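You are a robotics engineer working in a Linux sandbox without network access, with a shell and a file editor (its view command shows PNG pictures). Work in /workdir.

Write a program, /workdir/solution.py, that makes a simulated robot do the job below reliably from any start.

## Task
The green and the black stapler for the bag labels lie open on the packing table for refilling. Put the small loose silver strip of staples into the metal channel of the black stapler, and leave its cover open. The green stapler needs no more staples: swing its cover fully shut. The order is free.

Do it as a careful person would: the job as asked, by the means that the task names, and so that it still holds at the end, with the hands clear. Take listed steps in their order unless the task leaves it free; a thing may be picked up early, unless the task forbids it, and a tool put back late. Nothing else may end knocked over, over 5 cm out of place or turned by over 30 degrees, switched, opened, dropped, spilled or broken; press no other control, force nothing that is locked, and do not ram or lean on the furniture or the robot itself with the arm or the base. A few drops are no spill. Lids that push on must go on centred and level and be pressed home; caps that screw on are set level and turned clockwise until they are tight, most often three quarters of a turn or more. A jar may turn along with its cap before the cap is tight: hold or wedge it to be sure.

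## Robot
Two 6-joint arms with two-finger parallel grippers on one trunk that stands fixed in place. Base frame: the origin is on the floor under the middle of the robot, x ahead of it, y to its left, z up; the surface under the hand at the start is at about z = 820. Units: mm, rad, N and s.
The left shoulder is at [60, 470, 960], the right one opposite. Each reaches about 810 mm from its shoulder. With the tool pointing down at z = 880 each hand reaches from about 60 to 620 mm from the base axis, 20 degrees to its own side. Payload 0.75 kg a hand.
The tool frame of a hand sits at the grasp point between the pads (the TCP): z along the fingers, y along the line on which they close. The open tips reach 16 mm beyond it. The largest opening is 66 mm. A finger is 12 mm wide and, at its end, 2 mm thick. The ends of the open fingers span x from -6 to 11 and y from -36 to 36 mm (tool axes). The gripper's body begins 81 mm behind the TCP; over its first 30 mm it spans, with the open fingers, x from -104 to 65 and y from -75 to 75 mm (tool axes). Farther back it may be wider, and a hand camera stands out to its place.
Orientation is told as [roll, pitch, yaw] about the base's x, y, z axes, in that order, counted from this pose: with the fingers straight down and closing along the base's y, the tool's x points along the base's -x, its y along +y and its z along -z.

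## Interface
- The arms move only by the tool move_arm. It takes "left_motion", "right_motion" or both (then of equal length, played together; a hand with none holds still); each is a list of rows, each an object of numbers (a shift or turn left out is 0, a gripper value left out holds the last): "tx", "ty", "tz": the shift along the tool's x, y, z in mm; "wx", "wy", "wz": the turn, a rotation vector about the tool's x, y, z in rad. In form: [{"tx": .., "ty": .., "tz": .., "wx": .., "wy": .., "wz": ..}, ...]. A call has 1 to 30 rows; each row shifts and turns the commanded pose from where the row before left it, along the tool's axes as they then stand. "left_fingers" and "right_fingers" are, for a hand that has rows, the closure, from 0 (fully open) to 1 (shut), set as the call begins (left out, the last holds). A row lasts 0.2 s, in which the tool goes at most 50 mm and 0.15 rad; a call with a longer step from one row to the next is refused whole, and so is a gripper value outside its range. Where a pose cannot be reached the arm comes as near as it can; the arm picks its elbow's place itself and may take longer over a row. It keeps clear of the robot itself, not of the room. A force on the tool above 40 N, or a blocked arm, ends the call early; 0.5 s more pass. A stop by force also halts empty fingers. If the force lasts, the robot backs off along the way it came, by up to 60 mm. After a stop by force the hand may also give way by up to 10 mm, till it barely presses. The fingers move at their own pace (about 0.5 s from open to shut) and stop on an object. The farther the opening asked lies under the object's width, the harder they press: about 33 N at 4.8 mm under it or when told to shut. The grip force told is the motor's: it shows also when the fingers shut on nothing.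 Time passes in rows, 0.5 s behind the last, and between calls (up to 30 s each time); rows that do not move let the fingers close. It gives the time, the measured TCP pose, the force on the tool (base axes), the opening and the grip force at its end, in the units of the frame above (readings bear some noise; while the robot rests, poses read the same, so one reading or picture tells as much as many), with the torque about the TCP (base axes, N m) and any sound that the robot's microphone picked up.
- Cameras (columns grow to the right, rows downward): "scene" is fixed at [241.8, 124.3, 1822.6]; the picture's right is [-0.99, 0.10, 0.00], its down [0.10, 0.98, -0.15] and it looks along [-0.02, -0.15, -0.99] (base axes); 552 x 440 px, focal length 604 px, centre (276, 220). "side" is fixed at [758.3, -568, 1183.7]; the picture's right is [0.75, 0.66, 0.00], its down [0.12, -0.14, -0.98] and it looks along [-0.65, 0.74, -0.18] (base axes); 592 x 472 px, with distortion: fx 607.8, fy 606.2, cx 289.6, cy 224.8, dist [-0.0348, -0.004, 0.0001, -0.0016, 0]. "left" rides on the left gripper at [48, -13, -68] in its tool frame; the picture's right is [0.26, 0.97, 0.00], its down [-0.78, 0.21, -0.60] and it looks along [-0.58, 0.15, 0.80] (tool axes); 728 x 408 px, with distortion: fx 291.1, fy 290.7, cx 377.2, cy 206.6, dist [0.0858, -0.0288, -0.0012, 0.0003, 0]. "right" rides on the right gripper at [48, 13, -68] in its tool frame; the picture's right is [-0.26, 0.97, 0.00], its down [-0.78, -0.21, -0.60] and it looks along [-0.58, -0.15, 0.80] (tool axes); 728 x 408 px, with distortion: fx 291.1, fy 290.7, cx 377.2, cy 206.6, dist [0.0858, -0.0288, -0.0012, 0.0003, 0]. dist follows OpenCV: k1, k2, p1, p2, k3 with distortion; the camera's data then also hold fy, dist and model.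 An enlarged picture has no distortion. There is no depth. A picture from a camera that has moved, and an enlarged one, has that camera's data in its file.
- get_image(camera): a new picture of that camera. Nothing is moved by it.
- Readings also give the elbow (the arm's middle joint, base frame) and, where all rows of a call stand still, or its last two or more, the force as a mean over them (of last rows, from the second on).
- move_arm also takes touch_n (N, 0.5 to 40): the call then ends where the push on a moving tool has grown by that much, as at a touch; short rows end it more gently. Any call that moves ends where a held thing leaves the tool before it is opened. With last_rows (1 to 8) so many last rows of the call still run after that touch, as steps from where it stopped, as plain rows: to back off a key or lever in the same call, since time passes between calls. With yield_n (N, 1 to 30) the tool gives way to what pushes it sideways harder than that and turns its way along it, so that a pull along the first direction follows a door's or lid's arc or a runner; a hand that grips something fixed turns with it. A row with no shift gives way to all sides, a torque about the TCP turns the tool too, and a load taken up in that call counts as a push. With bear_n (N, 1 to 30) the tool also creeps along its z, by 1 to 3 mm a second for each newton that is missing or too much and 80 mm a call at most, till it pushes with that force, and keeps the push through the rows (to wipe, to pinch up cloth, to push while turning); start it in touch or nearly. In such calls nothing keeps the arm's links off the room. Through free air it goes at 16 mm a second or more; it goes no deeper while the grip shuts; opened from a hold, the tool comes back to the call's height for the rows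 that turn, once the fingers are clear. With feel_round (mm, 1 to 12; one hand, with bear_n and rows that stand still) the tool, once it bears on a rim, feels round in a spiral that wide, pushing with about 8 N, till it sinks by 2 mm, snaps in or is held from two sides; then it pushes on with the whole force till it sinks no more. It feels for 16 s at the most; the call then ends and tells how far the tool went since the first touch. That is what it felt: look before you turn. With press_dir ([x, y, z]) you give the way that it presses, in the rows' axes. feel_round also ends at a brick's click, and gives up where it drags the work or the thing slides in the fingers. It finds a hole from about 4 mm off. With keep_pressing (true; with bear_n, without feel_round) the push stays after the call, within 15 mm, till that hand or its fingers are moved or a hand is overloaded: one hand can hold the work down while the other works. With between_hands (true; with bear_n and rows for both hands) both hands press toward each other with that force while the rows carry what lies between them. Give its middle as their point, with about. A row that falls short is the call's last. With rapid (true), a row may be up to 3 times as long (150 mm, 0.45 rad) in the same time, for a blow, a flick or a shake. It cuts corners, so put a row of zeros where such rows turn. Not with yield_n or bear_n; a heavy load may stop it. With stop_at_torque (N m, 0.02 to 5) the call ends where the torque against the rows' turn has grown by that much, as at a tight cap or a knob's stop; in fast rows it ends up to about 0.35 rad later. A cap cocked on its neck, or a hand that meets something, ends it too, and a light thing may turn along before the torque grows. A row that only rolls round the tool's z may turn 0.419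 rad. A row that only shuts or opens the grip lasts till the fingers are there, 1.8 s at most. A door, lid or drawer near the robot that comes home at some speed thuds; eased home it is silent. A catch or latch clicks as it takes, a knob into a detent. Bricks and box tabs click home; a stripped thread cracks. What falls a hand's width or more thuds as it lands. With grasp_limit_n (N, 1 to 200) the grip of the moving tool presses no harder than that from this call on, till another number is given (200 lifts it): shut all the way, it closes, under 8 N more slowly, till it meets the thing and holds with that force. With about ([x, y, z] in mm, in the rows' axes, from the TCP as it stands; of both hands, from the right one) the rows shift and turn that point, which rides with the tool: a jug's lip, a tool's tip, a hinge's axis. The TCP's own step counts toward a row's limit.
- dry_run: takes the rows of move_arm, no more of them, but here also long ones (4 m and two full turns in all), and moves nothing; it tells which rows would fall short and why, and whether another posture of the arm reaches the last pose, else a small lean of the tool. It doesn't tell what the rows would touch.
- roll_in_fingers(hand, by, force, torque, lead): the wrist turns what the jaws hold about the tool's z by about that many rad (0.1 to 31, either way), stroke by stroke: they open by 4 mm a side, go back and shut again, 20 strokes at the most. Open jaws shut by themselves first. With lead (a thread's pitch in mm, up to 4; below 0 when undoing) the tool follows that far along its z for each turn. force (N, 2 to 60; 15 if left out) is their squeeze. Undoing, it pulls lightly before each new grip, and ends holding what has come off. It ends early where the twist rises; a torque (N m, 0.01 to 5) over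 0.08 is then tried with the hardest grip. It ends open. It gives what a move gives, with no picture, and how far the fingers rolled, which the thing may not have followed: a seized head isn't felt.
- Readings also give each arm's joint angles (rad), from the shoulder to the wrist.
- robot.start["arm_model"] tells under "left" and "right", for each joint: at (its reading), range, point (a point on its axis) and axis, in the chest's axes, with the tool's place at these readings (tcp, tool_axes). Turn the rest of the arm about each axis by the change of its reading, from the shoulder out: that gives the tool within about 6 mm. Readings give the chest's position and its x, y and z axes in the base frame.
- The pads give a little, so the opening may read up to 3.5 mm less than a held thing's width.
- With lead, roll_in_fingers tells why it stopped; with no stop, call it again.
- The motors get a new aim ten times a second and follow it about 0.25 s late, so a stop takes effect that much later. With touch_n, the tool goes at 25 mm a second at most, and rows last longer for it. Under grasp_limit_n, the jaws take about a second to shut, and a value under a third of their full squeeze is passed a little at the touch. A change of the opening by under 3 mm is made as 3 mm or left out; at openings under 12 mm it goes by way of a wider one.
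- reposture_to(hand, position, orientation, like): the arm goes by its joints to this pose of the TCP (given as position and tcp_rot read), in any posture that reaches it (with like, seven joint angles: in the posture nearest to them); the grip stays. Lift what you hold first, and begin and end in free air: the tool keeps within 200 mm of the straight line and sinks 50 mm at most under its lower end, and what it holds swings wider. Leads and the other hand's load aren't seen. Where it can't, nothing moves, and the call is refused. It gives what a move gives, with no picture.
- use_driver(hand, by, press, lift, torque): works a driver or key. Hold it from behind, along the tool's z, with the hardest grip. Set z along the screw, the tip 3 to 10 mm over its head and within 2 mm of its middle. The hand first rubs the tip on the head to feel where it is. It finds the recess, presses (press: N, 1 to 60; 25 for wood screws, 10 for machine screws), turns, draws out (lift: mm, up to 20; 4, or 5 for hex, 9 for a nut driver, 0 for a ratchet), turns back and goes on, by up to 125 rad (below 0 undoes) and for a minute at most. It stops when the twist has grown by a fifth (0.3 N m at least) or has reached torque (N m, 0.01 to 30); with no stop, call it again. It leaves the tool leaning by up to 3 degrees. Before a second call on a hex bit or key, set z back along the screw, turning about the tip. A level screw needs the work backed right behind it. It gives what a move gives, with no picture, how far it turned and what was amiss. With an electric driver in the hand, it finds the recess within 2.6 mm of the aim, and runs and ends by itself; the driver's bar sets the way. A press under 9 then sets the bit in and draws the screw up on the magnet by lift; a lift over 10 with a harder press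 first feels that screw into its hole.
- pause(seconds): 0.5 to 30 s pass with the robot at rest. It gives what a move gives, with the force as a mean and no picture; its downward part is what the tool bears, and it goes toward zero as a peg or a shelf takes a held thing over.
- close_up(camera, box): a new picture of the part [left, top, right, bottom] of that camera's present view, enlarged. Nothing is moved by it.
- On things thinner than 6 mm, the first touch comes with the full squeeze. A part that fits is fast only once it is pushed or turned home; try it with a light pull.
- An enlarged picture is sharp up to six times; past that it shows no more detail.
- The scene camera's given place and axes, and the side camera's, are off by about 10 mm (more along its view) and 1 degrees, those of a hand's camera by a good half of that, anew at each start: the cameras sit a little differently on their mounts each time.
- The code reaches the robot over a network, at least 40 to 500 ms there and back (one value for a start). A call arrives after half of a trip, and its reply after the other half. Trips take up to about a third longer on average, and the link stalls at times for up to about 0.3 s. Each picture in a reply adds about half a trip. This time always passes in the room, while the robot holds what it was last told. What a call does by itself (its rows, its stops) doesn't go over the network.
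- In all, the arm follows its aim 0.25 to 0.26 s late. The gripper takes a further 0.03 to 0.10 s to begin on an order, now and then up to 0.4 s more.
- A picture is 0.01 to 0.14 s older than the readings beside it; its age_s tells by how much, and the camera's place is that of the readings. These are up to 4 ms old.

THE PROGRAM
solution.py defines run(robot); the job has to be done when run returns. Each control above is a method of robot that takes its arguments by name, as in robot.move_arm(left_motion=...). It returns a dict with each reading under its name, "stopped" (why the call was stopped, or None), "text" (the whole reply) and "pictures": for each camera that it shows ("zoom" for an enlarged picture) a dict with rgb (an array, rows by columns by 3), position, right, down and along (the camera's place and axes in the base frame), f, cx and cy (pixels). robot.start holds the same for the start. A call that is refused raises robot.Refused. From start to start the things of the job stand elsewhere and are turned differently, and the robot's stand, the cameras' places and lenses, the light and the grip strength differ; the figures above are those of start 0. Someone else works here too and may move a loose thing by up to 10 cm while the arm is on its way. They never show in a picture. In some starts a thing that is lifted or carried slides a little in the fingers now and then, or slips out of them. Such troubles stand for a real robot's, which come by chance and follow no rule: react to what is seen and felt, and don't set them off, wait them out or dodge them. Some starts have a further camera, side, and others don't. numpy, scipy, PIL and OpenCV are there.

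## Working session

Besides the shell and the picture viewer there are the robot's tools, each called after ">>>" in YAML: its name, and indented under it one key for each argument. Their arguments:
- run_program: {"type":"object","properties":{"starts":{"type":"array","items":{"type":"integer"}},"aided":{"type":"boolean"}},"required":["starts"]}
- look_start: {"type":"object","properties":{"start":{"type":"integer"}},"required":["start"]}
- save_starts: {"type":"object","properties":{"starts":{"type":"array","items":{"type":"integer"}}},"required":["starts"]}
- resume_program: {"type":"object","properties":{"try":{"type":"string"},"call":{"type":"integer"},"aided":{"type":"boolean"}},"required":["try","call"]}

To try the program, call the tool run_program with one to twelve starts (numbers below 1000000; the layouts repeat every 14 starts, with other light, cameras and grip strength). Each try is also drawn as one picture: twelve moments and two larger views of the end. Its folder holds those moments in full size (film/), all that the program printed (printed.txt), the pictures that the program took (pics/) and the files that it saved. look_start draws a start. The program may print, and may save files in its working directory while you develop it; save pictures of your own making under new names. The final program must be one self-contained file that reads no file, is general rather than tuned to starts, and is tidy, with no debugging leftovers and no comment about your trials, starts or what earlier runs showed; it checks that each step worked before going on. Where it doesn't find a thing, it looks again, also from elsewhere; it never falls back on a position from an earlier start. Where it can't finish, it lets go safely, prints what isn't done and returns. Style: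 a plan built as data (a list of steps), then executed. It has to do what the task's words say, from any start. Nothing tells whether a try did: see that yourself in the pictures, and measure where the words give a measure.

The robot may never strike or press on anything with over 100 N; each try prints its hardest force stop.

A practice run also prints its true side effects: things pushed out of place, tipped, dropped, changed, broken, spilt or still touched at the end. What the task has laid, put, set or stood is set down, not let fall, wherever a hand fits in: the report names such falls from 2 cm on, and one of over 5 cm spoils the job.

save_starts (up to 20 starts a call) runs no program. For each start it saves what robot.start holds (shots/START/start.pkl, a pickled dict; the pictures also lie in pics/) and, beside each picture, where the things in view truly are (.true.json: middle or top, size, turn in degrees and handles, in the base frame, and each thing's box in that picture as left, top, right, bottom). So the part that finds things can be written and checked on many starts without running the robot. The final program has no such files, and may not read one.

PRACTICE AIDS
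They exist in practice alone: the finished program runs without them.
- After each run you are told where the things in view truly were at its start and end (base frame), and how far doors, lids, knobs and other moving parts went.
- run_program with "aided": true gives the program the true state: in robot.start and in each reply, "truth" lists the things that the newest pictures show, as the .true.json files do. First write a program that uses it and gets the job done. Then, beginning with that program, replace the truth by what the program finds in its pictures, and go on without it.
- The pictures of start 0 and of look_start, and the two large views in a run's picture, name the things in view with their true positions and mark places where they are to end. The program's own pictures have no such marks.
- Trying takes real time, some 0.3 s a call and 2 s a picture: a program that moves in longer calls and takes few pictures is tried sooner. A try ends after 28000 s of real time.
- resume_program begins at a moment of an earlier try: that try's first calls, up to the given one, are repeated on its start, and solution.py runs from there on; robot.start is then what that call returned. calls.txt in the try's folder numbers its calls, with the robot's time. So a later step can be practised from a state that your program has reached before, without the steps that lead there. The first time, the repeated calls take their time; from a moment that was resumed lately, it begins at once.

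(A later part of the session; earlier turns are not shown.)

```bash
cd /workdir && cat src/e_job.py
```

```text
STRIP, SIDEWAYS_STRIP, UPTURNED_STRIP = Strip("upright"), Strip("sideways"), Strip("upturned")
BLACK_STAPLER = Stapler("black stapler", 123.0, DARK, Stapler.OPEN - 0.035)
GREEN_STAPLER = Stapler("green stapler", 104.5, GREEN, Stapler.SHUT)
WORK_AREA = np.array([385.0, 15.0, 0.0]), (215, 465)        # Its middle, and how far it reaches from there.
SAFE_HEIGHT = TABLE + 160.0
SWING = np.radians(60)                                      # How far the wrist turns the cover in one grip.
AJAR = Stapler.SHUT + np.radians(10)                        # Below this angle the cover is at its catch.
SEAT = 73.0                                                 # Where the strip's middle goes, counted from the pivot.
BY_SIDES, BY_ENDS = (0.0, np.pi), (np.pi / 2, -np.pi / 2)   # The hand's yaw against the strip's.
LEANS = np.radians([0, 4, 8, 12, 16, -4])                   # With these the hand also fits in at the channel.
STEEP_LEANS = np.radians([0, 8, 16, 24, 32, -8, -16, -24])
TUMBLE = np.radians([-38, 47])                              # The hand's lean before and after it turns the strip over.
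Home = namedtuple("Home", "view belief")                    # The last look before the first touch: from where, and what.


def limits(thing, middle, reach, twist=4.0):
    """The bounds of a thing's parameters if it lies within that reach and twist of a place."""
    return np.hstack([middle[:2] + np.outer([-1, 1], reach), middle[2] + np.array([[-twist], [twist]]), thing.bounds])


def green_part(view):
    """Which pixels of the picture show something green."""
    return cv2.GaussianBlur(colour_classes(view)[..., GREEN], (0, 0), 3) > 0.5


def holding(hold):
    """The hand's pose over the middle of the strip that it holds: so far ahead, so high, leaning by so much."""
    return tool_pose((hold[0], 0, hold[1]), 0.0, hold[2])


def channel(first, last):
    """The corners of that stretch of the channel, in the stapler's frame."""
    return hinged(block([first, last], [-7, 7], [Stapler.WALL]), Stapler.RISE)


def way_up(track, view):
    """The model of the strip that suits a close, lengthwise view of it."""
    track.advance(view)
    track.loosen([4, 4, 0])
    level, support = track.fit(view, STRIP)
    if track.fit(view, SIDEWAYS_STRIP)[1] > support:
        return SIDEWAYS_STRIP
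    return UPTURNED_STRIP if legs_up(view, track.camera(view, level.mean)) else STRIP


class Job:
    """The steps of the job and what they have found out."""

    def __init__(self, robot):
        self.robot = robot
        self.left, self.right = Hand(robot, "left"), Hand(robot, "right")
        self.places, self.tracks, self.surveyed = {}, {}, set()
        self.scene = self.home = self.hold = self.source = self.lost_at = self.clearing = None
        self.shut = self.loaded = False

    # Finding things

    def rise(self, hand):
        """Takes the hand up to where nothing on the table is in its way."""
        if hand.pose[2, 3] < SAFE_HEIGHT - 30:
            back = backed(hand.pose, 45)
            above = hand.eased(raised(back, SAFE_HEIGHT - back[2, 3]), hand.pose[:3, 3])
            hand.follow(between(hand.pose, back) + between(back, above))
        hand.regain_command()

    def park(self, hand):
        """Takes the hand to its own side, out of the scene camera's view of the table."""
        goal = tool_pose([300, 520 if hand is self.left else -520, TABLE + 280], 0.0)
        if np.linalg.norm(hand.pose[:3, 3] - goal[:3, 3]) > 40:
            self.rise(hand)
            hand.go(goal, step=40)

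    def overview(self):
        """Notes roughly where the things lie, as the scene camera shows them."""
        for hand in (self.left, self.right):
            self.park(hand)
        self.scene = View(self.robot.get_image(camera="scene")["pictures"]["scene"])
        for thing in (STRIP, BLACK_STAPLER, GREEN_STAPLER):
            params, score = spot(self.scene, thing, *limits(thing, *WORK_AREA))
            if score > thing.least_score:
                self.places[thing] = params

    def guesses(self, hand, thing):
        """Where to look for a thing: where it was last seen, where the scene camera shows it now, then all over."""
        for anew in (False, False, True, False):
            if anew:
                self.overview()
            if thing in self.places:
                yield self.places.pop(thing)
        side = 1 if hand is self.left else -1
        for x, y in ((330, 60), (330, 200), (330, 340), (430, 270), (430, 130), (400, 0)):
            yield np.r_[x, side * y, hand.bearing(np.array([x, side * y, 0])), thing.bounds[1]]

    def lookout(self, hand, thing, params):
        """A pose from which the hand's camera sees the thing well: a stapler from the side, against the table."""
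        point = carry(lying(*params[:3]), thing.anchor)
        yaw = hand.bearing(point)
        if isinstance(thing, Stapler):
            yaw = min(params[2] + np.array([1.7, -1.7]), key=lambda angle: abs(wrapped(angle - yaw / 3)))
        return hand.aimed(point, yaw, 270)

    def hide_stapler(self, view):
        """Leaves the black stapler out of the picture, since parts of it look like the strip."""
        track = copy(self.tracks[BLACK_STAPLER])
        if track.match(view):
            BLACK_STAPLER.hide(view, track.camera(view, track.belief.mean), track.params)

    def sightings(self, hand, thing, *other_models):
        """Searches with the hand's camera, and gives a track wherever the thing seems to be."""
        for params in self.guesses(hand, thing):
            self.rise(hand)
            hand.go(self.lookout(hand, thing, params), step=40)
            if not hand.calibrated:
                hand.calibrate()
            if abs(hand.opening - 14) > 6:
                hand.grip(14)
            view = hand.look()
            if thing is STRIP:
                self.hide_stapler(view)
            for reach, model in product((40, 140), (thing, *other_models)):
                track = Track(hand, model, params)
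                if track.locate(view, *limits(model, params, reach)) and track.confirm(view):
                    self.tracks[thing], self.places[thing] = track, track.params
                    yield track
        raise Setback(f"the {thing.name} isn't to be found within reach")

    def sight(self, thing, margin, points=None):
        """Checks that the thing is where it's expected, and refines its place."""
        track = self.tracks[thing]
        view = track.look(track.thing.body(track.params) if points is None else points, margin)
        if self.hold is not None:
            view.hide(carry(inverse(holding(self.hold)), STRIP.body() * [1.2, 1.05, 1.2]), self.left.mount, 3)
        if not track.match(view):
            self.surveyed.discard(thing)
            raise Setback(f"the {thing.name} isn't where it was")
        self.places[thing] = track.params
        return view

    def survey(self, hand, thing):
        """Finds a stapler and looks at it from two places, which also shows how the hand's readings are turned."""
        if thing not in self.surveyed:
            track = next(self.sightings(hand, thing))
            centre = self.lookout(hand, thing, track.params)
            for shift in (45, -45):
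                hand.go(hand.eased(centre @ pose(Y * shift), track.frame[:3, 3], 0.9))
                self.sight(thing, 15)
            self.surveyed.add(thing)

    # The green stapler

    def pinch_cover(self):
        """Takes the cover of the green stapler by its sides, with the whole length of the pads."""
        hand, track = self.right, self.tracks[GREEN_STAPLER]

        def hold(back):
            angle = track.params[3]
            pads = tool_pose(hinged(np.array([[76.0, 0, 5]]), angle)[0], 0.0, np.clip(angle - 0.85, -0.5, 0.52))
            return track.read(backed(track.frame @ pads @ TIP, back))

        home = Home(hand.pose, track.belief)
        hand.grip(55)
        hand.go(hold(85))
        self.sight(GREEN_STAPLER, 15)
        hand.settle(hold(0), [2, 1, 2])
        hand.grip(0, grasp_limit_n=25)
        require(18 < hand.opening < 28, "the fingers didn't close on the cover")
        self.home = self.home or home

    def strayed(self):
        """How far the green stapler lies from where it was first taken hold of."""
        now, then = self.tracks[GREEN_STAPLER].frame, lying(*self.home.belief.mean[6:9])
        return np.linalg.norm(carry(now, Stapler.marks) - carry(then, Stapler.marks), axis=1).max()

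    def slide_back(self):
        """Slides the pinched stapler back to its place, if need be."""
        hand, track, place = self.right, self.tracks[GREEN_STAPLER], self.home.belief.mean[6:9]
        if self.strayed() > 12:
            hand.go(track.read(lying(*place) @ inverse(track.frame) @ track.true(hand.pose)), step=8)
            track.belief.mean[6:9] = place

    def swing_cover(self):
        """Turns the pinched cover as far as the wrist allows, or till it clicks or slips in the fingers, and lets go."""
        hand, track = self.right, self.tracks[GREEN_STAPLER]
        start, first = track.true(hand.pose), track.params[3]
        pivot, axis = carry(track.frame, Z * Stapler.PIVOT), track.frame[:3, 1]
        angle, last = first, first - SWING if first - SWING > AJAR else Stapler.SHUT - np.radians(10)
        held = seen = green_part(hand.look(masked=False))
        hand.clicked &= first < AJAR
        while angle > last and not hand.clicked and (seen & held).sum() > 0.63 * (seen | held).sum():
            goals = angle - 0.045 * np.arange(1, np.clip((angle - max(last, Stapler.SHUT + 0.08)) / 0.045, 1, 5) + 1)
            hand.follow([track.read(about(pivot, axis * (first - goal)) @ start) for goal in goals])
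            angle, seen = goals[-1], green_part(hand.look(masked=False))
        hand.grip(55)
        hand.go(backed(hand.pose, 85))

    def review_cover(self):
        """Looks at the green stapler from the same pose as before: with the same error of the hand, a shift shows."""
        hand, track = self.right, self.tracks[GREEN_STAPLER]
        hand.go(self.home.view)
        track.belief, track.seen_from = self.home.belief, None
        view = hand.look()
        require(track.locate(view, *limits(GREEN_STAPLER, track.params, 140, 0.6)) and track.confirm(view),
                "the green stapler isn't in sight")
        self.sight(GREEN_STAPLER, 20)
        self.shut = hand.clicked and track.params[3] < AJAR and self.strayed() < 30

    # The black stapler's channel

    def seat(self, hold, height=0.0):
        """The true pose of the hand that holds the strip in line with the channel, its tips that high over the walls."""
        magazine = self.tracks[BLACK_STAPLER].frame @ pose(Z * Stapler.PIVOT, turn(-Y * Stapler.RISE))
        return magazine @ holding((SEAT + hold[0], Stapler.WALL + height + 5 * abs(np.sin(hold[2])), hold[2]))

    def settle_at_seat(self, hold, height, tolerance):
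        """Brings the left hand to that pose, to these tolerances along, across and over the channel."""
        self.left.settle(self.tracks[BLACK_STAPLER].read(self.seat(hold, height)), tolerance, self.seat((0, 0, 0)))

    def room(self, frame, opening):
        """How far the left hand, at that true pose, is from the black stapler."""
        track = self.tracks[BLACK_STAPLER]
        return clearance(carry(track.frame, BLACK_STAPLER.body(track.params)), frame, opening)

    def least_lean(self):
        """The least lean with which the left hand gets at the channel with its elbow well bent."""
        ease = lambda lean: self.left.chain.ease(self.tracks[BLACK_STAPLER].read(self.seat((0, 0, lean))))
        return next((lean for lean in LEANS if ease(lean) > 1.0), LEANS.max())

    def inspect_channel(self):
        """Looks into the channel from two places for the end of a seated strip; where both show it, they have to agree."""
        hand, track, lean = self.left, self.tracks[BLACK_STAPLER], self.least_lean()
        stops, ends = [(-28, 35, 10), (0, 18, 8)], []
        if np.linalg.norm(hand.pose[:3, 3] - self.seat((0, 0, lean))[:3, 3]) > 60:
            self.rise(hand)
            stops.insert(0, (0, 90, 20))
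        hand.grip(45)
        for ahead, height, margin in stops:
            goal = self.seat((ahead, 0, lean), height)
            hand.go(hand.eased(track.read(goal), goal[:3, 3] - Z * height, 0.9))
            view = self.sight(BLACK_STAPLER, margin, channel(5, 116))
            ends.append(strip_end(view, track.frame))
        slanting, steep = ends[-2:]
        self.loaded = self.source is not None and ((slanting > 0.22) & ~(steep < 0.11)).any()

    def pinch_over_walls(self, hold):
        """Shuts the fingers just over the channel's walls, a little higher if they meet them; whether they hold something."""
        hand, track, height = self.left, self.tracks[BLACK_STAPLER], 0.7
        hand.grip(36)
        self.settle_at_seat(hold, 7, [4, 1, 1.5])
        self.sight(BLACK_STAPLER, 6, channel(15, 116))
        for _ in range(5):
            self.settle_at_seat(hold, height, [5, 1, 0.4])
            hand.grip(0, grasp_limit_n=15)
            track.loosen([1, 1, 0.01, 0, 0])
            if 11 < hand.opening < 16:
                height += 0.6
            elif (track.true(hand.pose) - self.seat(hold, height))[:3, 3] @ -self.seat((0, 0, 0))[:3, 2] < 0.7:
                return hand.opening > 2
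            hand.grip(36)
        return False

    def clear_channel(self):
        """If the strip left the fingers at the channel, feels for it where it may stick up, and takes it to the table."""
        hand, lean = self.left, self.least_lean()
        if self.lost_at is not None and np.linalg.norm(self.lost_at - self.seat((0, 0, lean))[:3, 3]) < 50:
            for ahead in (-8, -25, 11):
                if self.pinch_over_walls((ahead, 0, lean)):
                    place, crosswise = self.find_clearing()
                    self.hold, self.lost_at = np.array([0, 7, lean]), None
                    self.source = place if hand.opening > 16 else crosswise
                    hand.go(backed(hand.pose, 14))
                    return self.set_down(self.source)
            self.lost_at = None

    # The strip

    def grasp(self, yaw, lean, roll):
        """The true pose of the hand with its fingertips beside the strip, just clear of the table."""
        track = self.tracks[STRIP]
        height = max(1.5, 0.9 + 5 * abs(np.sin(lean))) + self.span(yaw) / 2 * abs(np.sin(roll))
        return track.frame @ tool_pose(Z * (height + (track.thing.height - Strip.HEIGHT) / 2), yaw, lean, roll)

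    def span(self, yaw):
        """The strip's size between the fingers of a hand at that yaw."""
        return Strip.LENGTH if yaw in BY_ENDS else self.tracks[STRIP].thing.width

    def choose_grasp(self, yaws=BY_SIDES, leans=LEANS):
        """The yaw, lean and roll that keep the hand clear of the stapler and the elbow bent, here and at the channel."""
        chain, options = self.left.chain, []
        for lean in leans:
            there = chain.ease(self.tracks[BLACK_STAPLER].read(self.seat((0, 0, lean)))) if leans is LEANS else 1.0
            for yaw, roll in product(yaws, np.radians([0, 3, -3, 6, -6, 9, -9])):
                frame = self.grasp(yaw, lean, roll)
                angles = chain.posture(self.tracks[STRIP].read(frame))
                room = min(self.room(backed(frame, back), self.span(yaw) + 9) for back in (0, 25, 50))
                if angles is not None and angles[2] > 0.7 and room > 2:
                    cost = (15 * max(0.95 - angles[2], 0) + 15 * max(0.95 - there, 0) + max(20 - room, 0) / 6
                            + 3 * abs(lean) + 10 * abs(roll)
                            + 0.1 * angles[5] ** 2 + 0.2 * abs(angles[5] - self.left.angles[5]))
                    options.append((cost, yaw, lean, roll))
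        return min(options)[1:] if options else None

    def any_grasp(self):
        """A grasp that will do at least to fetch the strip to a better place."""
        return self.choose_grasp() or self.choose_grasp(BY_SIDES + BY_ENDS, STEEP_LEANS)

    def hover(self, way):
        """Brings the hand some way over that grasp; it travels and turns higher up."""
        hand, track = self.left, self.tracks[STRIP]
        goal = hand.eased(track.read(backed(self.grasp(*way), 55)), track.frame[:3, 3], 0.8)
        step = inverse(hand.pose) @ goal
        if np.linalg.norm(step[:3, 3]) > 40 or np.linalg.norm(turn_of(step)) > 0.35:
            self.rise(hand)
            hand.go(hand.eased(raised(goal, 85), track.frame[:3, 3]))
        hand.settle(goal, [4, 4, 4])

    def find_strip(self):
        """Finds the strip, and tells from close by which way up it lies."""
        for track in self.sightings(self.left, STRIP, SIDEWAYS_STRIP):
            way = self.any_grasp()
            if way:
                self.hover(way)
                if track.locate(track.look(track.thing.body(), 35), *limits(track.thing, track.params, 30)):
                    view = track.look(track.thing.body(), 14)
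                    track.thing = way_up(track, view)
                    if track.match(view):
                        return

    def take_strip(self, way):
        """Closes in on the strip, looking all the way, and lifts it a little."""
        hand, track = self.left, self.tracks[STRIP]
        require(way, "the hand can't get at the strip")
        hand.grip(self.span(way[0]) + 9)
        self.hover(way)
        self.sight(STRIP, 18)
        for back, tolerance in ((22, [3, 3, 2]), (8, [2, 1, 1.5]), (0, [1.5, 0.8, 0.6])):
            hand.settle(track.read(backed(self.grasp(*way), back)), tolerance)
            self.sight(STRIP, 5 + back / 4)
        for _ in range(3):
            hand.grip(self.span(way[0]) + 9)
            hand.settle(track.read(self.grasp(*way)), [2, 1, 0.7])
            hand.grip(0, grasp_limit_n=15)
            if track.true(hand.pose)[2, 3] < self.grasp(*way)[2, 3] + 1.3:
                break
        self.source = track.frame @ pose(axes=turn(Z * way[0]))
        held = inverse(self.source) @ track.true(hand.pose)
        self.hold = np.array([held[0, 3], held[2, 3], np.arcsin(held[0, 2])])
        hand.go(raised(hand.pose, 9))
        require(abs(hand.opening + 1 - self.span(way[0])) < 2.5, "the fingers don't hold the strip")

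    def release(self):
        """Opens the left hand a little, to let the strip go."""
        self.left.grip(self.left.opening + 12)
        self.hold = None

    def route(self, goal):
        """A path for the left hand to above a true pose, around the black stapler's cover and low over the table."""
        hand, track = self.left, self.tracks[BLACK_STAPLER]
        seat = self.seat(self.hold, 10)[:3, 3]
        start, end = (raised(frame, seat[2] - frame[2, 3]) for frame in (track.true(hand.pose), goal))
        detours = [[(SEAT, 50)], [(20, 90)], [(-30, 130)], [(-90, 140), (40, 70)], [(-210, 130), (-40, 130), (SEAT, 50)]]
        options = []
        for detour, side in [([], 1), *product(detours, (1, -1))]:
            points = [carry(track.frame, [along, side * apart, seat[2] - TABLE]) for along, apart in detour]
            points.sort(key=lambda point: np.linalg.norm(point - start[:3, 3]) - np.linalg.norm(point - end[:3, 3]))
            for late in range(len(points) + 1):
                stops = [start, *(pose(point, (start if k < late else end)[:3, :3]) for k, point in enumerate(points)), end]
                path = [start] + [frame for a, b in zip(stops, stops[1:]) for frame in hand.chain.line(a, b, 15)]
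                rooms = np.array([self.room(frame, hand.opening) for frame in path])
                excused = np.array([max(0, 80 - np.linalg.norm(frame[:3, 3] - seat)) / 4 for frame in path])
                ease = min(hand.chain.ease(track.read(frame)) for frame in path[::3])
                cost = max(30 - (rooms + excused).min(), 0) + 40 * max(0.9 - ease, 0) + 0.05 * len(path)
                options.append((cost, len(options), path, rooms))
        path, rooms = min(options)[2:]
        return [track.read(raised(frame, -np.clip(room - 25, 0, seat[2] - TABLE - 12))) for frame, room in zip(path, rooms)]

    def set_down(self, place):
        """Puts the held strip on the table, with the hand turned like that frame."""
        hand, goal = self.left, place @ holding(self.hold)
        hand.follow(self.route(goal) + [self.tracks[STRIP].read(raised(goal, 10))])
        hand.touch_down(25)
        self.release()
        self.places[STRIP] = np.r_[place[:2, 3], turn_of(place)[2]]

    def roomy(self, place, leans):
        """Whether the hand, turned like that frame on the table, can come down on it and lean by these angles."""
        frames = [backed(place @ holding((0, 5, lean)), back) for lean in leans for back in (0, 55)]
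        postures = (self.left.chain.posture(frame) for frame in frames)
        return (all(self.room(frame, 40) > 45 for frame in frames)
                and all(angles is not None and angles[2] > 1.1 and abs(angles[5]) < 2.6 for angles in postures))

    def find_clearing(self):
        """Two frames at a bare spot: how the hand is turned there to tumble the strip, and to hold it by its sides."""
        wood = colour_classes(self.scene)[..., WOOD]

        def bareness(place):
            swept = carry(place, block(range(-130, 186, 15), range(-75, 76, 15), [0]))
            return sample(wood, self.scene.pixels(swept[swept[:, 0] > place[0, 3] - 40]), 0.8).mean()

        places = [lying(*params) for params in product((280, 310, 340), range(160, 401, 30), np.arange(12) * np.pi / 6)]
        for place in sorted(places, key=bareness, reverse=True):
            for crosswise in (place @ pose(axes=turn(Z * yaw)) for yaw in BY_ENDS):
                if self.roomy(crosswise, [0, STEEP_LEANS.max()]) and self.roomy(place, [0, *TUMBLE]):
                    return place, crosswise
        raise Setback("there is no room to turn the strip over")

    def tumble_strip(self, yaw):
        """Takes the strip by its ends and turns it onto its next side."""
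        hand, track = self.left, self.tracks[STRIP]
        self.take_strip((yaw, TUMBLE[0], 0.0))
        start, axis = track.true(hand.pose), -self.source[:3, 1] * np.ptp(TUMBLE)
        shares = np.arange(1, 17) / 16
        hand.follow([track.read(raised(about(start[:3, 3], axis * share) @ start, 9 * share)) for share in shares])
        hand.touch_down(35)
        self.release()

    def right_strip(self):
        """Sees to it that the strip stands on its legs, with room for the fingers at its sides."""
        for _ in range(7):
            track = self.tracks[STRIP]
            if track.thing is STRIP and self.choose_grasp():
                return
            place, crosswise = self.clearing = self.clearing or self.find_clearing()
            offset = inverse(track.frame) @ place
            yaw = min(BY_ENDS, key=lambda angle: abs(wrapped(angle - turn_of(offset)[2])))
            if np.linalg.norm(offset[:3, 3]) < 30 and abs(wrapped(yaw - turn_of(offset)[2])) < 0.2:
                self.tumble_strip(yaw)
            else:
                way = self.any_grasp()
                self.take_strip(way)
                self.set_down(place if way[0] in BY_ENDS else crosswise)
            self.find_strip()
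        raise Setback("the strip doesn't come to stand on its legs")

    def pick_strip(self):
        """Takes the strip by its sides, in a way that suits the channel."""
        self.take_strip(self.choose_grasp())

    def carry_strip(self):
        """Brings the strip over the channel, and checks that the stapler is still in its place."""
        self.left.follow(self.route(self.seat(self.hold, 10)))
        self.sight(BLACK_STAPLER, 8, channel(5, 116))

    def insert_strip(self):
        """Lowers the strip till the fingertips nearly touch the channel's walls, and lets it go."""
        hand, track = self.left, self.tracks[BLACK_STAPLER]
        for height, tolerance in ((4.0, [4, 0.5, 1.0]), (0.9, [5, 0.3, 0.6])):
            self.settle_at_seat(self.hold, height, tolerance)
            self.sight(BLACK_STAPLER, 4, channel(25, SEAT + 10))
        self.settle_at_seat(self.hold, 0.9, [5, 0.35, 0.7])
        require(hand.opening > 5, "the fingers don't hold the strip")
        self.release()
        self.lost_at = hand.pose[:3, 3]
        track.loosen([2, 2, 0.02, 0, 0])
        hand.go(backed(hand.pose, 20))

    def let_go(self, hand):
        """After a setback: sets down what the hand still holds, and withdraws it."""
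        if hand is self.left and self.hold is not None:
            if hand.opening > 2:
                hand.go(raised(hand.pose, 10))
                hand.regain_command()
                self.set_down(self.source)
            else:
                self.hold, self.lost_at, self.places[STRIP] = None, hand.pose[:3, 3], np.r_[hand.pose[:2, 3], 0]
        elif hand is self.right:
            self.surveyed.discard(GREEN_STAPLER)
            hand.grip(55)
        self.rise(hand)
```

```bash
cd /workdir && cat src/f_plan.py src/dev.py src/t_drop.py; diff -r old/src_033 src | head -300
```

```text
Task = namedtuple("Task", "goal hand done steps")
ATTEMPTS = 6


def make_plan(job):
    """The tasks: what each is to bring about, its hand, the test that it's done, and its steps with their arguments."""
    swing = [(job.pinch_cover,), (job.slide_back,), (job.swing_cover,), (job.review_cover,)]
    return [
        Task("shut the green stapler", job.right, lambda: job.shut, [
            (job.survey, job.right, GREEN_STAPLER),
            *swing,
            *swing]),
        Task("put the strip into the black stapler", job.left, lambda: job.loaded, [
            (job.survey, job.left, BLACK_STAPLER),
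            (job.inspect_channel,),
            (job.clear_channel,),
            (job.find_strip,),
            (job.right_strip,),
            (job.pick_strip,),
            (job.carry_strip,),
            (job.insert_strip,),
            (job.inspect_channel,)])]


def attempt(robot, steps, done=lambda: False):
    """Runs the steps till they are through, the task is done, or one of them fails."""
    try:
        for action, *arguments in steps:
            action(*arguments)
            if done():
                break
    except (Setback, robot.Refused, np.linalg.LinAlgError) as trouble:
        print(f"{action.__name__}: {trouble}")
        return False
    return True


def insist(robot, *step):
    """Tries a single step a few times, till it works."""
    return any(attempt(robot, [step]) for _ in range(3))


def run(robot):
    job = Job(robot)
    plan = make_plan(job)
    for task in plan:
        for _ in range(ATTEMPTS):
            if not attempt(robot, task.steps, task.done):
                insist(robot, job.let_go, task.hand)
            if task.done():
                break
        insist(robot, job.park, task.hand)
    for task in plan:
        print("Done:" if task.done() else "Not done:", task.goal)


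import pickle, os
np.set_printoptions(precision=1, suppress=True, linewidth=250)
LOG = []; TRUTH = {}
def note(*a):
    with open('dev.txt', 'a') as f: print(*a, file=f)
def show(a, tag, goal=None):
    s = f"{tag} t={a.reply['clock']} p={a.pose[:3,3]} F={np.linalg.norm(a.reply[a.side+'_contact_force']):.0f} op={a.opening} elbow={a.angles[2]:.2f} lag={np.round((a.aim-a.angles)*1000).astype(int)}"
    if goal is not None: s += f" err={a.pose[:3,3]-goal[:3,3]} {turn_of(a.pose@inverse(goal))*1000}"
    extra = [l for l in a.reply['text'].split('\n') if not l.startswith(('left', 'right', 'chest', 'clock'))]
    note(s, a.reply['stopped'] or '', ' | '.join(extra)[:200])
def keep(view, tag, **more):
    LOG.append(dict(tag=f'{len(LOG)}{tag}', f=view.f, centre=view.centre, rgb=view.rgb, free=view.free > 0.99, frame=view.frame, hand=getattr(view, 'hand', None), **more))
    with open('log.pkl', 'ab') as f: pickle.dump(LOG[-1], f)
    return LOG[-1]['tag']
def wrap(cls, name):
    def deco(fn):
        inner = getattr(cls, name)
        f = lambda self, *a, **k: fn(inner, self, *a, **k)
        f.__name__ = name; setattr(cls, name, f)
    return deco
WAY = {STRIP: 's', SIDEWAYS_STRIP: 'w', UPTURNED_STRIP: 'u', BLACK_STAPLER: 'b', GREEN_STAPLER: 'g'}
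_match_edges = match_edges; LAST = {}
def match_edges(view, belief, place, kinds, noise):
    b, s = _match_edges(view, belief, place, kinds, noise); LAST['e'] = (place(b.mean), s, kinds); return b, s
@wrap(Track, 'fit')
def _(inner, self, view, thing):
    LAST['e'] = (np.zeros((0, 2, 2)), np.zeros(0), np.zeros(0))
    b, s = inner(self, view, thing); self.fits = getattr(self, 'fits', {}); self.fits[thing] = (s, LAST['e']); return b, s
@wrap(Track, 'match')
def _(inner, self, view):
    prior, seen = self.belief, self.seen_from; self.fits = {}
    ok = inner(self, view); h = self.hand; last = self.fits[self.thing][1]
    tag = keep(view, WAY[self.thing], ends=last[0], support=last[1], kinds=last[2], prior=(prior.mean.copy(), prior.cov), seen=seen,
               post=(self.belief.mean.copy(), self.belief.cov), mount=h.mount, opening=h.opening, thing=self.thing.name, ok=ok, angles=h.angles)
    rel = inverse(self.frame) @ self.true(view.hand)
    before = inverse(lying(*prior.mean[6:9])) @ adjusted(view.hand, prior.mean)
    sup = '/'.join(f'{s:.2f}' for s, _ in self.fits.values())
    note(f"  {tag} {'ok' if ok else 'FAIL'} {sup} z{view.f/291:.1f} tip={rel[:3,3]} d={rel[:3,3]-before[:3,3]} e={self.belief.mean[2]:.1f} {np.degrees(self.belief.mean[3:6])} p={self.params[:2].round()} {np.degrees(self.params[2:])}")
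    return ok
_spot = spot
def spot(view, thing, low, high):
    p, s = _spot(view, thing, low, high)
    note(f"  spot {WAY[thing]} {s:.2f} {p[:2].round()}", keep(view, 'x') if s < thing.least_score else ''); return p, s
_way_up = way_up
def way_up(track, view):
    track.fits = {}; r = _way_up(track, view); note('  way_up', WAY[r], [round(s, 2) for s, _ in track.fits.values()]); return r
_strip_end = strip_end
def strip_end(view, frame):
    r = _strip_end(view, frame); q = np.nan_to_num(r); note(f'  end {q.max():.2f} at {28.2 + 0.2 * q.argmax():.1f} from {28.2 + 0.2 * np.isfinite(r).argmax():.0f}'); return r
_green_part = green_part; HELD = []
def green_part(view):
    r = _green_part(view); HELD.append(r); note(f'  likeness {(r & HELD[0]).sum() / max((r | HELD[0]).sum(), 1):.2f}', keep(view, 'p')); return r
@wrap(Job, 'swing_cover')
def _(inner, self):
    HELD.clear(); inner(self)
@wrap(Job, 'review_cover')
def _(inner, self):
    inner(self); note(f'  strayed {self.strayed():.0f}', self.tracks[GREEN_STAPLER].params[:2] - self.home.belief.mean[6:8])
@wrap(Hand, 'calibrate')
def _(inner, self):
    inner(self); note('  calibrate', self.calibrated, self.mount[:3, 3] - self.nominal[:3, 3])
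@wrap(Arm, 'send')
def _(inner, self, *a, **k):
    try: inner(self, *a, **k)
    except Setback:
        show(self, '    STOP'); raise
    F = np.linalg.norm(self.reply[self.side + '_contact_force'])
    if F > 30 or 'heard' in self.reply['text']: show(self, '    !')
@wrap(Arm, 'touch_down')
def _(inner, self, depth):
    zs = []; send = self.send
    def spy(*a, **k):
        send(*a, **k); zs.append((round(self.pose[2, 3], 1), round(self.reply[self.side + '_contact_force'][2])))
    self.send = spy; z0 = self.pose[2, 3]
    try: inner(self, depth)
    finally:
        del self.send; note('  touch', round(z0, 1), ' '.join(f'{z}/{f}' for z, f in zs))
@wrap(Arm, 'settle')
def _(inner, self, goal, tolerance, frame=None):
    inner(self, goal, tolerance, frame); miss = (self.pose - goal)[:3, 3] @ (goal if frame is None else frame)[:3, :3]
    if (np.abs(miss) > tolerance).any(): note('  unsettled', miss, tolerance)
def held_pic(J, tag):
    hand = J.left
    note('  ', keep(hand.look(carry(inverse(holding(J.hold)), STRIP.body()), 12), tag, mount=hand.mount, hold=J.hold, opening=hand.opening), J.hold * [1, 1, 57.3], hand.opening)
@wrap(Job, 'take_strip')
def _(inner, self, way):
    note('  way', way and np.degrees(way)); inner(self, way); held_pic(self, 'held')
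@wrap(Job, 'release')
def _(inner, self):
    hand = self.left; held_pic(self, 'last')
    rel = lambda: (inverse(self.seat(self.hold if self.hold is not None else hold)) @ self.tracks[BLACK_STAPLER].true(hand.pose))
    hold = self.hold; a = rel(); inner(self); b = rel(); R = self.seat((0, 0, 0))[:3, :3].T @ self.seat(hold)[:3, :3]; a[:3, 3] = R @ a[:3, 3]; b[:3, 3] = R @ b[:3, 3]
    if np.linalg.norm(a[:3, 3]) < 15: note('  release', a[:3, 3].round(2).tolist(), np.degrees(turn_of(a)), b[:3, 3].round(2).tolist())
@wrap(Job, 'pinch_over_walls')
def _(inner, self, hold):
    hand = self.left; grip = hand.grip
    def spy(o, **k):
        grip(o, **k)
        if o == 0: note('  pinch', hand.opening, (self.tracks[BLACK_STAPLER].true(hand.pose) - self.seat(hold))[:3, 3] @ self.seat((0, 0, 0))[:3, :3], keep(hand.look(block([-20, 20], [-12, 12], [0]), 12), 'pinch'))
    hand.grip = spy
    try: return inner(self, hold)
    finally: del hand.grip
for _name in ('clear_channel', 'survey', 'pinch_cover', 'swing_cover', 'inspect_channel', 'find_strip', 'pick_strip', 'carry_strip', 'insert_strip', 'let_go', 'overview', 'tumble_strip', 'set_down'):
    def _make(name, inner):
        def f(self, *a):
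            note('>', name, self.left.reply['clock'], self.right.reply['clock'])
            try: return inner(self, *a)
            except Setback as e: note('SETBACK', name, e); raise
        f.__name__ = name; return f
    setattr(Job, _name, _make(_name, getattr(Job, _name)))


def misplace(job):
    """Practice only: lets the strip go off the channel's middle, to try the recovery."""
    hand, track = job.left, job.tracks[BLACK_STAPLER]
    rng = np.random.default_rng(int(abs(job.robot.start['left_position'][0] * 1000 + job.robot.start['left_contact_force'][0] * 10 + hand.reply['clock'] * 10)))
    offset = rng.choice([-1, 1]) * rng.uniform(1.5, 6)
    note('OFFSET', round(offset, 1))
    hand.settle(track.read(job.seat(job.hold, 10) @ pose(Y * offset)), [4, 0.6, 1.5])
    hand.grip(hand.opening + 12)
    hand.go(raised(hand.pose, 10))
    hand.grip(0)
    raise Setback('let go on purpose')

def run(robot):
    job = Job(robot)
    task = make_plan(job)[1]
    for _ in range(3):
        attempt(robot, task.steps[:-2] + [(misplace, job)])
        insist(robot, job.let_go, task.hand)
        if job.lost_at is not None and np.linalg.norm(job.lost_at - job.seat((0, 0, 0))[:3, 3]) < 50: break
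    for _ in range(4):
        if not attempt(robot, task.steps, task.done):
            insist(robot, job.let_go, task.hand)
        if task.done():
            break
    print(task.done())
diff -r old/src_033/a_motion.py src/a_motion.py
10a11
> from copy import copy
240c241
<     def nudge(self, goal, tolerance):
---
>     def nudge(self, goal, weights):
242d242
<         weights = goal[:3, :3].T / np.asarray(tolerance)[:, None]
250,251c250,251
<     def settle(self, goal, tolerance, tries=8):
<         """Goes to the goal, and corrects till the readings are within the tolerances along the tool's axes.
---
>     def settle(self, goal, tolerance, frame=None):
>         """Goes to the goal, and corrects till the readings are within the tolerances along its axes, or that frame's.
255,257c255,258
<         for _ in range(tries):
<             miss = inverse(goal) @ self.pose
<             if np.linalg.norm(miss[:3, 3]) > 7 or np.linalg.norm(turn_of(miss)) > 0.022:
---
>         weights = (goal if frame is None else frame)[:3, :3].T / np.asarray(tolerance)[:, None]
>         for _ in range(8):
>             miss = (goal - self.pose)[:3, 3]
>             if np.linalg.norm(miss) > 7 or np.linalg.norm(turn_of(inverse(goal) @ self.pose)) > 0.022:
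259,260c260,261
<             elif (np.abs(miss[:3, 3]) > tolerance).any():
<                 self.nudge(goal, tolerance)
---
>             elif np.abs(weights @ miss).max() > 1:
>                 self.nudge(goal, weights)
diff -r old/src_033/c_things.py src/c_things.py
62c62
<                           *((split(floor[[k]], 1.5), np.vstack([top[:, 0], floor[2 - k]])) for k in (0, 2))]
---
>                           *((split(floor[[k]], 3.0), np.vstack([top[:, 0], floor[2 - k]])) for k in (0, 2))]
86c86
<     coarse, slack, least_score, least_support = np.array([3, 3, 0.04, 0.06, 0.002]), 0.1, 0.5, 0.6
---
>     slack, least_score, least_support = 0.1, 0.5, 0.6
90a91
>         self.coarse = np.array([3, 3, 0.04, min((self.OPEN - lowest) / 4, 0.06), 0.002])
101a103,107
> 
>     def hide(self, view, camera, params):
>         """Marks what the stapler covers in the picture, taken from that pose in its frame, as not to be used."""
>         for corners in (self.base, hinged(self.magazine, params[4]), hinged(self.cover, params[3])):
>             view.hide(corners, camera, 1)
diff -r old/src_033/d_hand.py src/d_hand.py
147c147
<             self.belief = self.belief.loosened(np.r_[[shift] * 3, [spin] * 3, np.zeros(len(self.params))])
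---
>             self.belief = self.belief.loosened(np.r_[shift, shift, min(shift, 5), [spin] * 3, np.zeros(len(self.params))])
diff -r old/src_033/dev.py src/dev.py
81,82c81,82
< def _(inner, self, goal, tolerance):
<     inner(self, goal, tolerance); miss = (inverse(goal) @ self.pose)[:3, 3]
---
> def _(inner, self, goal, tolerance, frame=None):
>     inner(self, goal, tolerance, frame); miss = (self.pose - goal)[:3, 3] @ (goal if frame is None else frame)[:3, :3]
94c94
<     hold = self.hold; a = rel(); inner(self); b = rel()
---
>     hold = self.hold; a = rel(); inner(self); b = rel(); R = self.seat((0, 0, 0))[:3, :3].T @ self.seat(hold)[:3, :3]; a[:3, 3] = R @ a[:3, 3]; b[:3, 3] = R @ b[:3, 3]
96c96,105
< for _name in ('survey', 'pinch_cover', 'swing_cover', 'inspect_channel', 'find_strip', 'pick_strip', 'carry_strip', 'insert_strip', 'let_go', 'overview', 'tumble_strip', 'set_down'):
---
> @wrap(Job, 'pinch_over_walls')
> def _(inner, self, hold):
>     hand = self.left; grip = hand.grip
>     def spy(o, **k):
>         grip(o, **k)
>         if o == 0: note('  pinch', hand.opening, (self.tracks[BLACK_STAPLER].true(hand.pose) - self.seat(hold))[:3, 3] @ self.seat((0, 0, 0))[:3, :3], keep(hand.look(block([-20, 20], [-12, 12], [0]), 12), 'pinch'))
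>     hand.grip = spy
>     try: return inner(self, hold)
>     finally: del hand.grip
> for _name in ('clear_channel', 'survey', 'pinch_cover', 'swing_cover', 'inspect_channel', 'find_strip', 'pick_strip', 'carry_strip', 'insert_strip', 'let_go', 'overview', 'tumble_strip', 'set_down'):
diff -r old/src_033/e_job.py src/e_job.py
4c4
< BLACK_STAPLER = Stapler("black stapler", 123.0, DARK, Stapler.OPEN - 0.1)
---
> BLACK_STAPLER = Stapler("black stapler", 123.0, DARK, Stapler.OPEN - 0.035)
55c55
<         self.scene = self.home = self.hold = self.source = self.clearing = None
---
>         self.scene = self.home = self.hold = self.source = self.lost_at = self.clearing = None
103a104,109
>     def hide_stapler(self, view):
>         """Leaves the black stapler out of the picture, since parts of it look like the strip."""
>         track = copy(self.tracks[BLACK_STAPLER])
>         if track.match(view):
>             BLACK_STAPLER.hide(view, track.camera(view, track.belief.mean), track.params)
> 
114c120,122
<             for model in (thing, *other_models):
---
>             if thing is STRIP:
>                 self.hide_stapler(view)
>             for reach, model in product((40, 140), (thing, *other_models)):
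116c124
<                 if track.locate(view, *limits(model, params, 140)) and track.confirm(view):
---
>                 if track.locate(view, *limits(model, params, reach)) and track.confirm(view):
119d126
<                     break
208a216,219
>     def settle_at_seat(self, hold, height, tolerance):
>         """Brings the left hand to that pose, to these tolerances along, across and over the channel."""
>         self.left.settle(self.tracks[BLACK_STAPLER].read(self.seat(hold, height)), tolerance, self.seat((0, 0, 0)))
> 
213a225,229
>     def least_lean(self):
>         """The least lean with which the left hand gets at the channel with its elbow well bent."""
>         ease = lambda lean: self.left.chain.ease(self.tracks[BLACK_STAPLER].read(self.seat((0, 0, lean))))
>         return next((lean for lean in LEANS if ease(lean) > 1.0), LEANS.max())
> 
216,217c232
<         hand, track = self.left, self.tracks[BLACK_STAPLER]
<         lean = next((lean for lean in LEANS if hand.chain.ease(track.read(self.seat((0, 0, lean)))) > 1.0), LEANS.max())
---
>         hand, track, lean = self.left, self.tracks[BLACK_STAPLER], self.least_lean()
230a246,275
>     def pinch_over_walls(self, hold):
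>         """Shuts the fingers just over the channel's walls, a little higher if they meet them; whether they hold something."""
>         hand, track, height = self.left, self.tracks[BLACK_STAPLER], 0.7
>         hand.grip(36)
>         self.settle_at_seat(hold, 7, [4, 1, 1.5])
>         self.sight(BLACK_STAPLER, 6, channel(15, 116))
>         for _ in range(5):
>             self.settle_at_seat(hold, height, [5, 1, 0.4])
>             hand.grip(0, grasp_limit_n=15)
>             track.loosen([1, 1, 0.01, 0, 0])
>             if 11 < hand.opening < 16:
>                 height += 0.6
>             elif (track.true(hand.pose) - self.seat(hold, height))[:3, 3] @ -self.seat((0, 0, 0))[:3, 2] < 0.7:
>                 return hand.opening > 2
>             hand.grip(36)
>         return False
> 
>     def clear_channel(self):
>         """If the strip left the fingers at the channel, feels for it where it may stick up, and takes it to the table."""
>         hand, lean = self.left, self.least_lean()
>         if self.lost_at is not None and np.linalg.norm(self.lost_at - self.seat((0, 0, lean))[:3, 3]) < 50:
>             for ahead in (-8, -25, 11):
>                 if self.pinch_over_walls((ahead, 0, lean)):
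>                     place, crosswise = self.find_clearing()
>                     self.hold, self.lost_at = np.array([0, 7, lean]), None
>                     self.source = place if hand.opening > 16 else crosswise
>                     hand.go(backed(hand.pose, 14))
>                     return self.set_down(self.source)
>             self.lost_at = None
> 
295,296c340,345
<         hand.settle(track.read(self.grasp(*way)), [2, 1, 0.7])
<         hand.grip(0, grasp_limit_n=15)
---
>         for _ in range(3):
>             hand.grip(self.span(way[0]) + 9)
>             hand.settle(track.read(self.grasp(*way)), [2, 1, 0.7])
>             hand.grip(0, grasp_limit_n=15)
>             if track.true(hand.pose)[2, 3] < self.grasp(*way)[2, 3] + 1.3:
>                 break
400c449
<             hand.settle(track.read(self.seat(self.hold, height)), tolerance)
---
>             self.settle_at_seat(self.hold, height, tolerance)
402c451
<         hand.settle(track.read(self.seat(self.hold, 0.9)), [5, 0.35, 0.7])
---
>         self.settle_at_seat(self.hold, 0.9, [5, 0.35, 0.7])
404a454
>         self.lost_at = hand.pose[:3, 3]
416c466
<                 self.hold, self.places[STRIP] = None, np.r_[hand.pose[:2, 3], 0]
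---
>                 self.hold, self.lost_at, self.places[STRIP] = None, hand.pose[:3, 3], np.r_[hand.pose[:2, 3], 0]
diff -r old/src_033/f_plan.py src/f_plan.py
17a18
>             (job.clear_channel,),
Only in src: t_drop.py
```

```bash
cd /workdir && cat src/a_motion.py
```

```text
"""Shuts the green stapler and puts the loose strip of staples into the black one.

The scene camera shows roughly where the things lie. The hands' cameras then fit simple models to their edges, which
gives each thing's place together with the error of the hand's readings. The right hand pinches the green cover and
swings it shut in two grips. The left hand takes the strip by its sides, after turning it onto its legs if need be, and
lowers it into the channel. The plan is at the end of the file.

Lengths are in mm and angles in rad; a pose is a 4 x 4 matrix.
"""
from collections import namedtuple
from copy import copy
from itertools import product

import numpy as np
import cv2
from numpy.lib.stride_tricks import sliding_window_view
from scipy import ndimage
from scipy.optimize import least_squares
from scipy.spatial.transform import Rotation


class Setback(Exception):
    """A step didn't work; the message tells what was noticed."""


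def require(condition, complaint):
    if not condition:
        raise Setback(complaint)


X, Y, Z = np.eye(3)
TOOL_DOWN = np.diag([-1.0, 1.0, -1.0])


def turn(vector):
    return cv2.Rodrigues(np.asarray(vector, float))[0]


def turn_of(matrix):
    return Rotation.from_matrix(matrix[:3, :3]).as_rotvec()


def wrapped(angle, period=2 * np.pi):
    return (angle + period / 2) % period - period / 2


def pose(position=(0, 0, 0), axes=np.eye(3)):
    result = np.eye(4)
    result[:3, :3], result[:3, 3] = axes, position
    return result


def inverse(frame):
    return pose(-frame[:3, :3].T @ frame[:3, 3], frame[:3, :3].T)


def carry(frame, points):
    return np.asarray(points, float) @ frame[:3, :3].T + frame[:3, 3]


def about(point, vector):
    """The motion that turns about a point by a rotation vector."""
    return pose(point) @ pose(axes=turn(vector)) @ pose(-np.asarray(point))


def raised(frame, height):
    return pose(Z * height) @ frame


def backed(frame, distance):
    """The hand's pose drawn back along its fingers."""
    return frame @ pose(-Z * distance)


def tool_pose(position, yaw, lean=0.0, roll=0.0):
    """Fingers down, turned by yaw, their tips leaning ahead (away from the camera) by lean and to the left by roll."""
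    return pose(position, turn(Z * yaw) @ turn(X * roll) @ turn(-Y * lean) @ TOOL_DOWN)


def between(start, end, step=25.0, angle=0.09):
    """Evenly spaced poses from start (left out) to end."""
    shift = end[:3, 3] - start[:3, 3]
    spin = turn_of(inverse(start) @ end)
    count = int(max(1, np.ceil(np.linalg.norm(shift) / step), np.ceil(np.linalg.norm(spin) / angle)))
    return [pose(start[:3, 3] + shift * k, start[:3, :3] @ turn(spin * k))
            for k in np.arange(1, count + 1) / count]


JOINTS = [0, 1, 3, 4, 5, 6]
TIP = pose(Z * 16)      # Hand poses are those of the point between the fingertips, this far beyond the TCP.
# By how much the aim of each joint leads its reading while it falls, and while it grows.
USUAL_LAG = np.array([[-2.5, -40, -13, -2, -3, -4], [2.5, -2, 2, 2, 3, 4]]) * 1e-3


class Chain:
    """Forward and inverse kinematics of one arm."""

    def __init__(self, start, side):
        model = start["arm_model"][side]
        chest = pose(start["chest position"], np.array(start["chest axes"]).T)
        self.zero = np.array(model["at"])[JOINTS]
        self.range = np.array(model["range"])[JOINTS]
        self.points = carry(chest, np.array(model["point"])[JOINTS])
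        axes = np.array(model["axis"])[JOINTS] @ chest[:3, :3].T
        self.axes = axes / np.linalg.norm(axes, axis=1, keepdims=True)
        self.tool = chest @ pose(model["tcp"], Rotation.from_matrix(np.array(model["tool_axes"]).T).as_matrix()) @ TIP

    def forward(self, angles):
        """The tool's pose and its Jacobian."""
        frame, points, axes = np.eye(4), [], []
        for point, axis, angle in zip(self.points, self.axes, angles - self.zero):
            points.append(carry(frame, point))
            axes.append(frame[:3, :3] @ axis)
            spin = turn(axis * angle)
            frame = frame @ pose(point - spin @ point, spin)
        frame = frame @ self.tool
        return frame, np.vstack([np.cross(axes, frame[:3, 3] - np.array(points)).T, np.array(axes).T])

    def solve(self, goal, angles):
        """The joint angles near the given ones that reach the goal, and by how much they miss it."""
        angles, weight = np.array(angles, float), np.array([1, 1, 1, 200, 200, 200.0])
        for _ in range(40):
            frame, jacobian = self.forward(angles)
            miss = weight * np.r_[goal[:3, 3] - frame[:3, 3], cv2.Rodrigues(goal[:3, :3] @ frame[:3, :3].T)[0].ravel()]
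            if np.linalg.norm(miss) < 0.005:
                break
            jacobian = jacobian * weight[:, None]
            step = np.linalg.solve(jacobian.T @ jacobian + 9 * np.eye(6), jacobian.T @ miss)
            angles += step * min(1.0, 0.4 / np.abs(step).max())
            angles[2] = max(angles[2], 0.25)
        return angles, np.linalg.norm(miss)

    def allows(self, angles, margin=0.0):
        return ((angles > self.range[:, 0] + margin) & (angles < self.range[:, 1] - margin)).all()

    def posture(self, goal):
        """The joint angles that reach the goal in the arm's usual posture; None if there are none."""
        angles, present, wanted = self.zero.copy(), self.tool[:3, 0], goal[:3, 0]
        angles[5] += np.arctan2(np.cross(present, wanted) @ self.axes[5], present @ wanted)
        angles, miss = self.solve(goal, angles)
        angles[5] = wrapped(angles[5])
        return angles if miss < 1 and self.allows(angles, 0.08) else None

    def ease(self, goal):
        """How far the elbow is bent at that pose (a nearly straight arm can't tell forces); 0 if it is out of reach."""
        angles = self.posture(goal)
        return 0.0 if angles is None else angles[2]

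    def line(self, start, end, step=25.0):
        """Poses along the straight line from start (left out) to end, turning the way that the wrist allows."""
        first, last = self.posture(start), self.posture(end)
        if first is None or last is None or abs(last[5] - first[5]) < 2:
            return between(start, end, step)
        middle = pose((start[:3, 3] + end[:3, 3]) / 2, self.forward((first + last) / 2)[0][:3, :3])
        return between(start, middle, step) + between(middle, end, step)


class Arm:
    """Moves one arm so that its readings follow a path, allowing for the friction in each joint."""

    def __init__(self, robot, side):
        self.robot, self.side = robot, side
        self.chain = Chain(robot.start, side)
        self.lag = USUAL_LAG.copy()
        self.clicked = False
        self.read(robot.start)
        self.lose_command()

    def read(self, reply):
        get = lambda name: reply[f"{self.side}_{name}"]
        self.reply, self.opening = reply, get("opening")
        self.pose = pose(get("position"), Rotation.from_euler("xyz", get("tcp_rot")).as_matrix() @ TOOL_DOWN) @ TIP
        self.angles = self.chain.solve(self.pose, np.array(get("joint angles"))[JOINTS])[0]
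        self.clicked |= "click" in reply["text"]

    def lose_command(self):
        """At the start and after a stop, the commanded pose is known only roughly."""
        self.command, self.aim, self.exact = self.pose, self.angles.copy(), False

    def regain_command(self):
        """Commands an absolute pose, in free air, so that the commanded pose is known exactly again."""
        if not self.exact:
            aim = self.angles + self.lag.mean(0)
            goal = self.chain.forward(aim)[0]
            euler = Rotation.from_matrix(goal[:3, :3] @ TOOL_DOWN).as_euler("xyz")
            self.read(self.robot.reposture_to(hand=self.side, position=(goal @ inverse(TIP))[:3, 3].tolist(),
                                              orientation=euler.tolist(), like=np.insert(aim, 2, 0.0).tolist()))
            self.command, self.aim, self.exact = goal, aim, True

    def send(self, aims, **options):
        """Commands the poses of these joint angles, one row each or more."""
        rows, last = [], self.command
        for aim in aims:
            for frame in between(last, self.chain.forward(aim)[0], 46.0, 0.145):
                step = TIP @ inverse(last) @ frame @ inverse(TIP)
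                rows.append(dict(zip(("tx", "ty", "tz", "wx", "wy", "wz"), map(float, np.r_[step[:3, 3], turn_of(step)]))))
                last = frame
        for first in range(0, len(rows), 30):
            self.read(self.robot.move_arm(**{f"{self.side}_motion": rows[first:first + 30]}, **options))
            if self.reply["stopped"]:
                self.lose_command()
                raise Setback(f"the {self.side} arm was {self.reply['stopped'].split(';')[0]}")
        self.command, self.aim = last, aims[-1]

    def learn(self, directions, gain):
        """Updates the lags of the joints that have just been driven in these directions."""
        for joint in np.flatnonzero(directions):
            side = int(directions[joint] > 0)
            surprise = np.clip(self.aim[joint] - self.angles[joint] - self.lag[side, joint], -0.02, 0.02)
            self.lag[:, joint] += gain * surprise * np.where(np.arange(2) == side, 1.0, 0.4)
        leeway = np.array([4, 22, 12, 6, 6, 6]) * 1e-3
        self.lag = np.clip(self.lag, USUAL_LAG - leeway, USUAL_LAG + leeway)

    def follow(self, path):
        """Takes the tool through the poses of the path."""
        angles = self.angles
        lag, aims, run = self.aim - angles, [], np.zeros(6)
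        for frame in path:
            goal, miss = self.chain.solve(frame, angles)
            step = goal - angles
            require(miss < 1 and self.chain.allows(goal) and np.abs(step).max() < 0.6 and goal[2] > min(0.5, angles[2]),
                    f"the {self.side} arm can't reach there")
            change = (np.where(step > 0, self.lag[1], self.lag[0]) - lag) * np.clip(np.abs(step) / 0.002, 0, 1)
            if not aims and np.abs(change).max() > 0.012:
                aims.append(angles + lag + 0.7 * change)
            lag = lag + change
            run = np.where(step * run >= 0, run + step, step)
            aims.append(goal + lag)
            angles = goal
        self.send(aims + aims[-1:] * 2)
        self.learn(run * (np.abs(run) > 0.01), 0.5)

    def go(self, goal, step=25.0):
        self.follow(self.chain.line(self.pose, goal, step))

    def resting(self):
        """An aim at which no joint creeps."""
        middle, play = self.lag.mean(0), 0.2 * np.abs(self.lag[1] - self.lag[0]) + 0.001
        return self.angles + np.clip(self.aim - self.angles, middle - play, middle + play)

    def nudge(self, goal, weights):
        """One small shift toward the goal, by the three big joints only, as those of the wrist stick and slip."""
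        slopes = np.vstack([weights @ self.chain.forward(self.angles)[1][:3, :3], np.diag([30.0, 100, 200])])
        step = np.r_[np.linalg.lstsq(slopes, np.r_[weights @ (goal - self.pose)[:3, 3], 0, 0, 0], rcond=None)[0], 0, 0, 0]
        step[np.abs(step) < [0.0003, 0.001, 0.0015, 1, 1, 1]] = 0
        aim = np.where(step == 0, self.resting(), self.angles + 0.85 * step + np.where(step > 0, self.lag[1], self.lag[0]))
        self.send([aim] * 4)
        self.learn(step, 0.35)

    def settle(self, goal, tolerance, frame=None):
        """Goes to the goal, and corrects till the readings are within the tolerances along its axes, or that frame's.

        If it doesn't get there, something may be in the way: it stops pushing and forgets the lags learnt meanwhile."""
        lag = self.lag.copy()
        weights = (goal if frame is None else frame)[:3, :3].T / np.asarray(tolerance)[:, None]
        for _ in range(8):
            miss = (goal - self.pose)[:3, 3]
            if np.linalg.norm(miss) > 7 or np.linalg.norm(turn_of(inverse(goal) @ self.pose)) > 0.022:
                self.go(goal)
            elif np.abs(weights @ miss).max() > 1:
                self.nudge(goal, weights)
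            else:
                return
        self.lag = lag
        self.send([self.resting()])

    def touch_down(self, depth):
        """Lowers the tool in small steps, that deep at most, till it stays behind because something bears it."""
        self.go(raised(self.pose, -3))
        heights = [self.pose[2, 3]]
        for lowered in np.arange(1.5, depth, 1.5):
            self.send([self.chain.solve(raised(self.command, -1.5), self.aim)[0]] * 2)
            heights.append(self.pose[2, 3])
            sunk = heights[0] - heights[-1]
            if lowered - sunk > 7 or (sunk > 2 and np.ptp(heights[-3:]) < 0.8):
                return self.send([self.resting()])
        raise Setback(f"the {self.side} hand doesn't meet the table")

    def grip(self, opening, **options):
        """Sets the fingers to this opening with the arm at rest, and waits till they are there or stand still."""
        options[f"{self.side}_fingers"] = float(np.clip(1 - opening / 66.0, 0, 1))
        self.send([self.resting()], **options)
        before = np.inf
        while abs(self.opening - opening) > 2 and abs(self.opening - before) > 0.5:
            before = self.opening
            self.read(self.robot.pause(seconds=0.5))
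```

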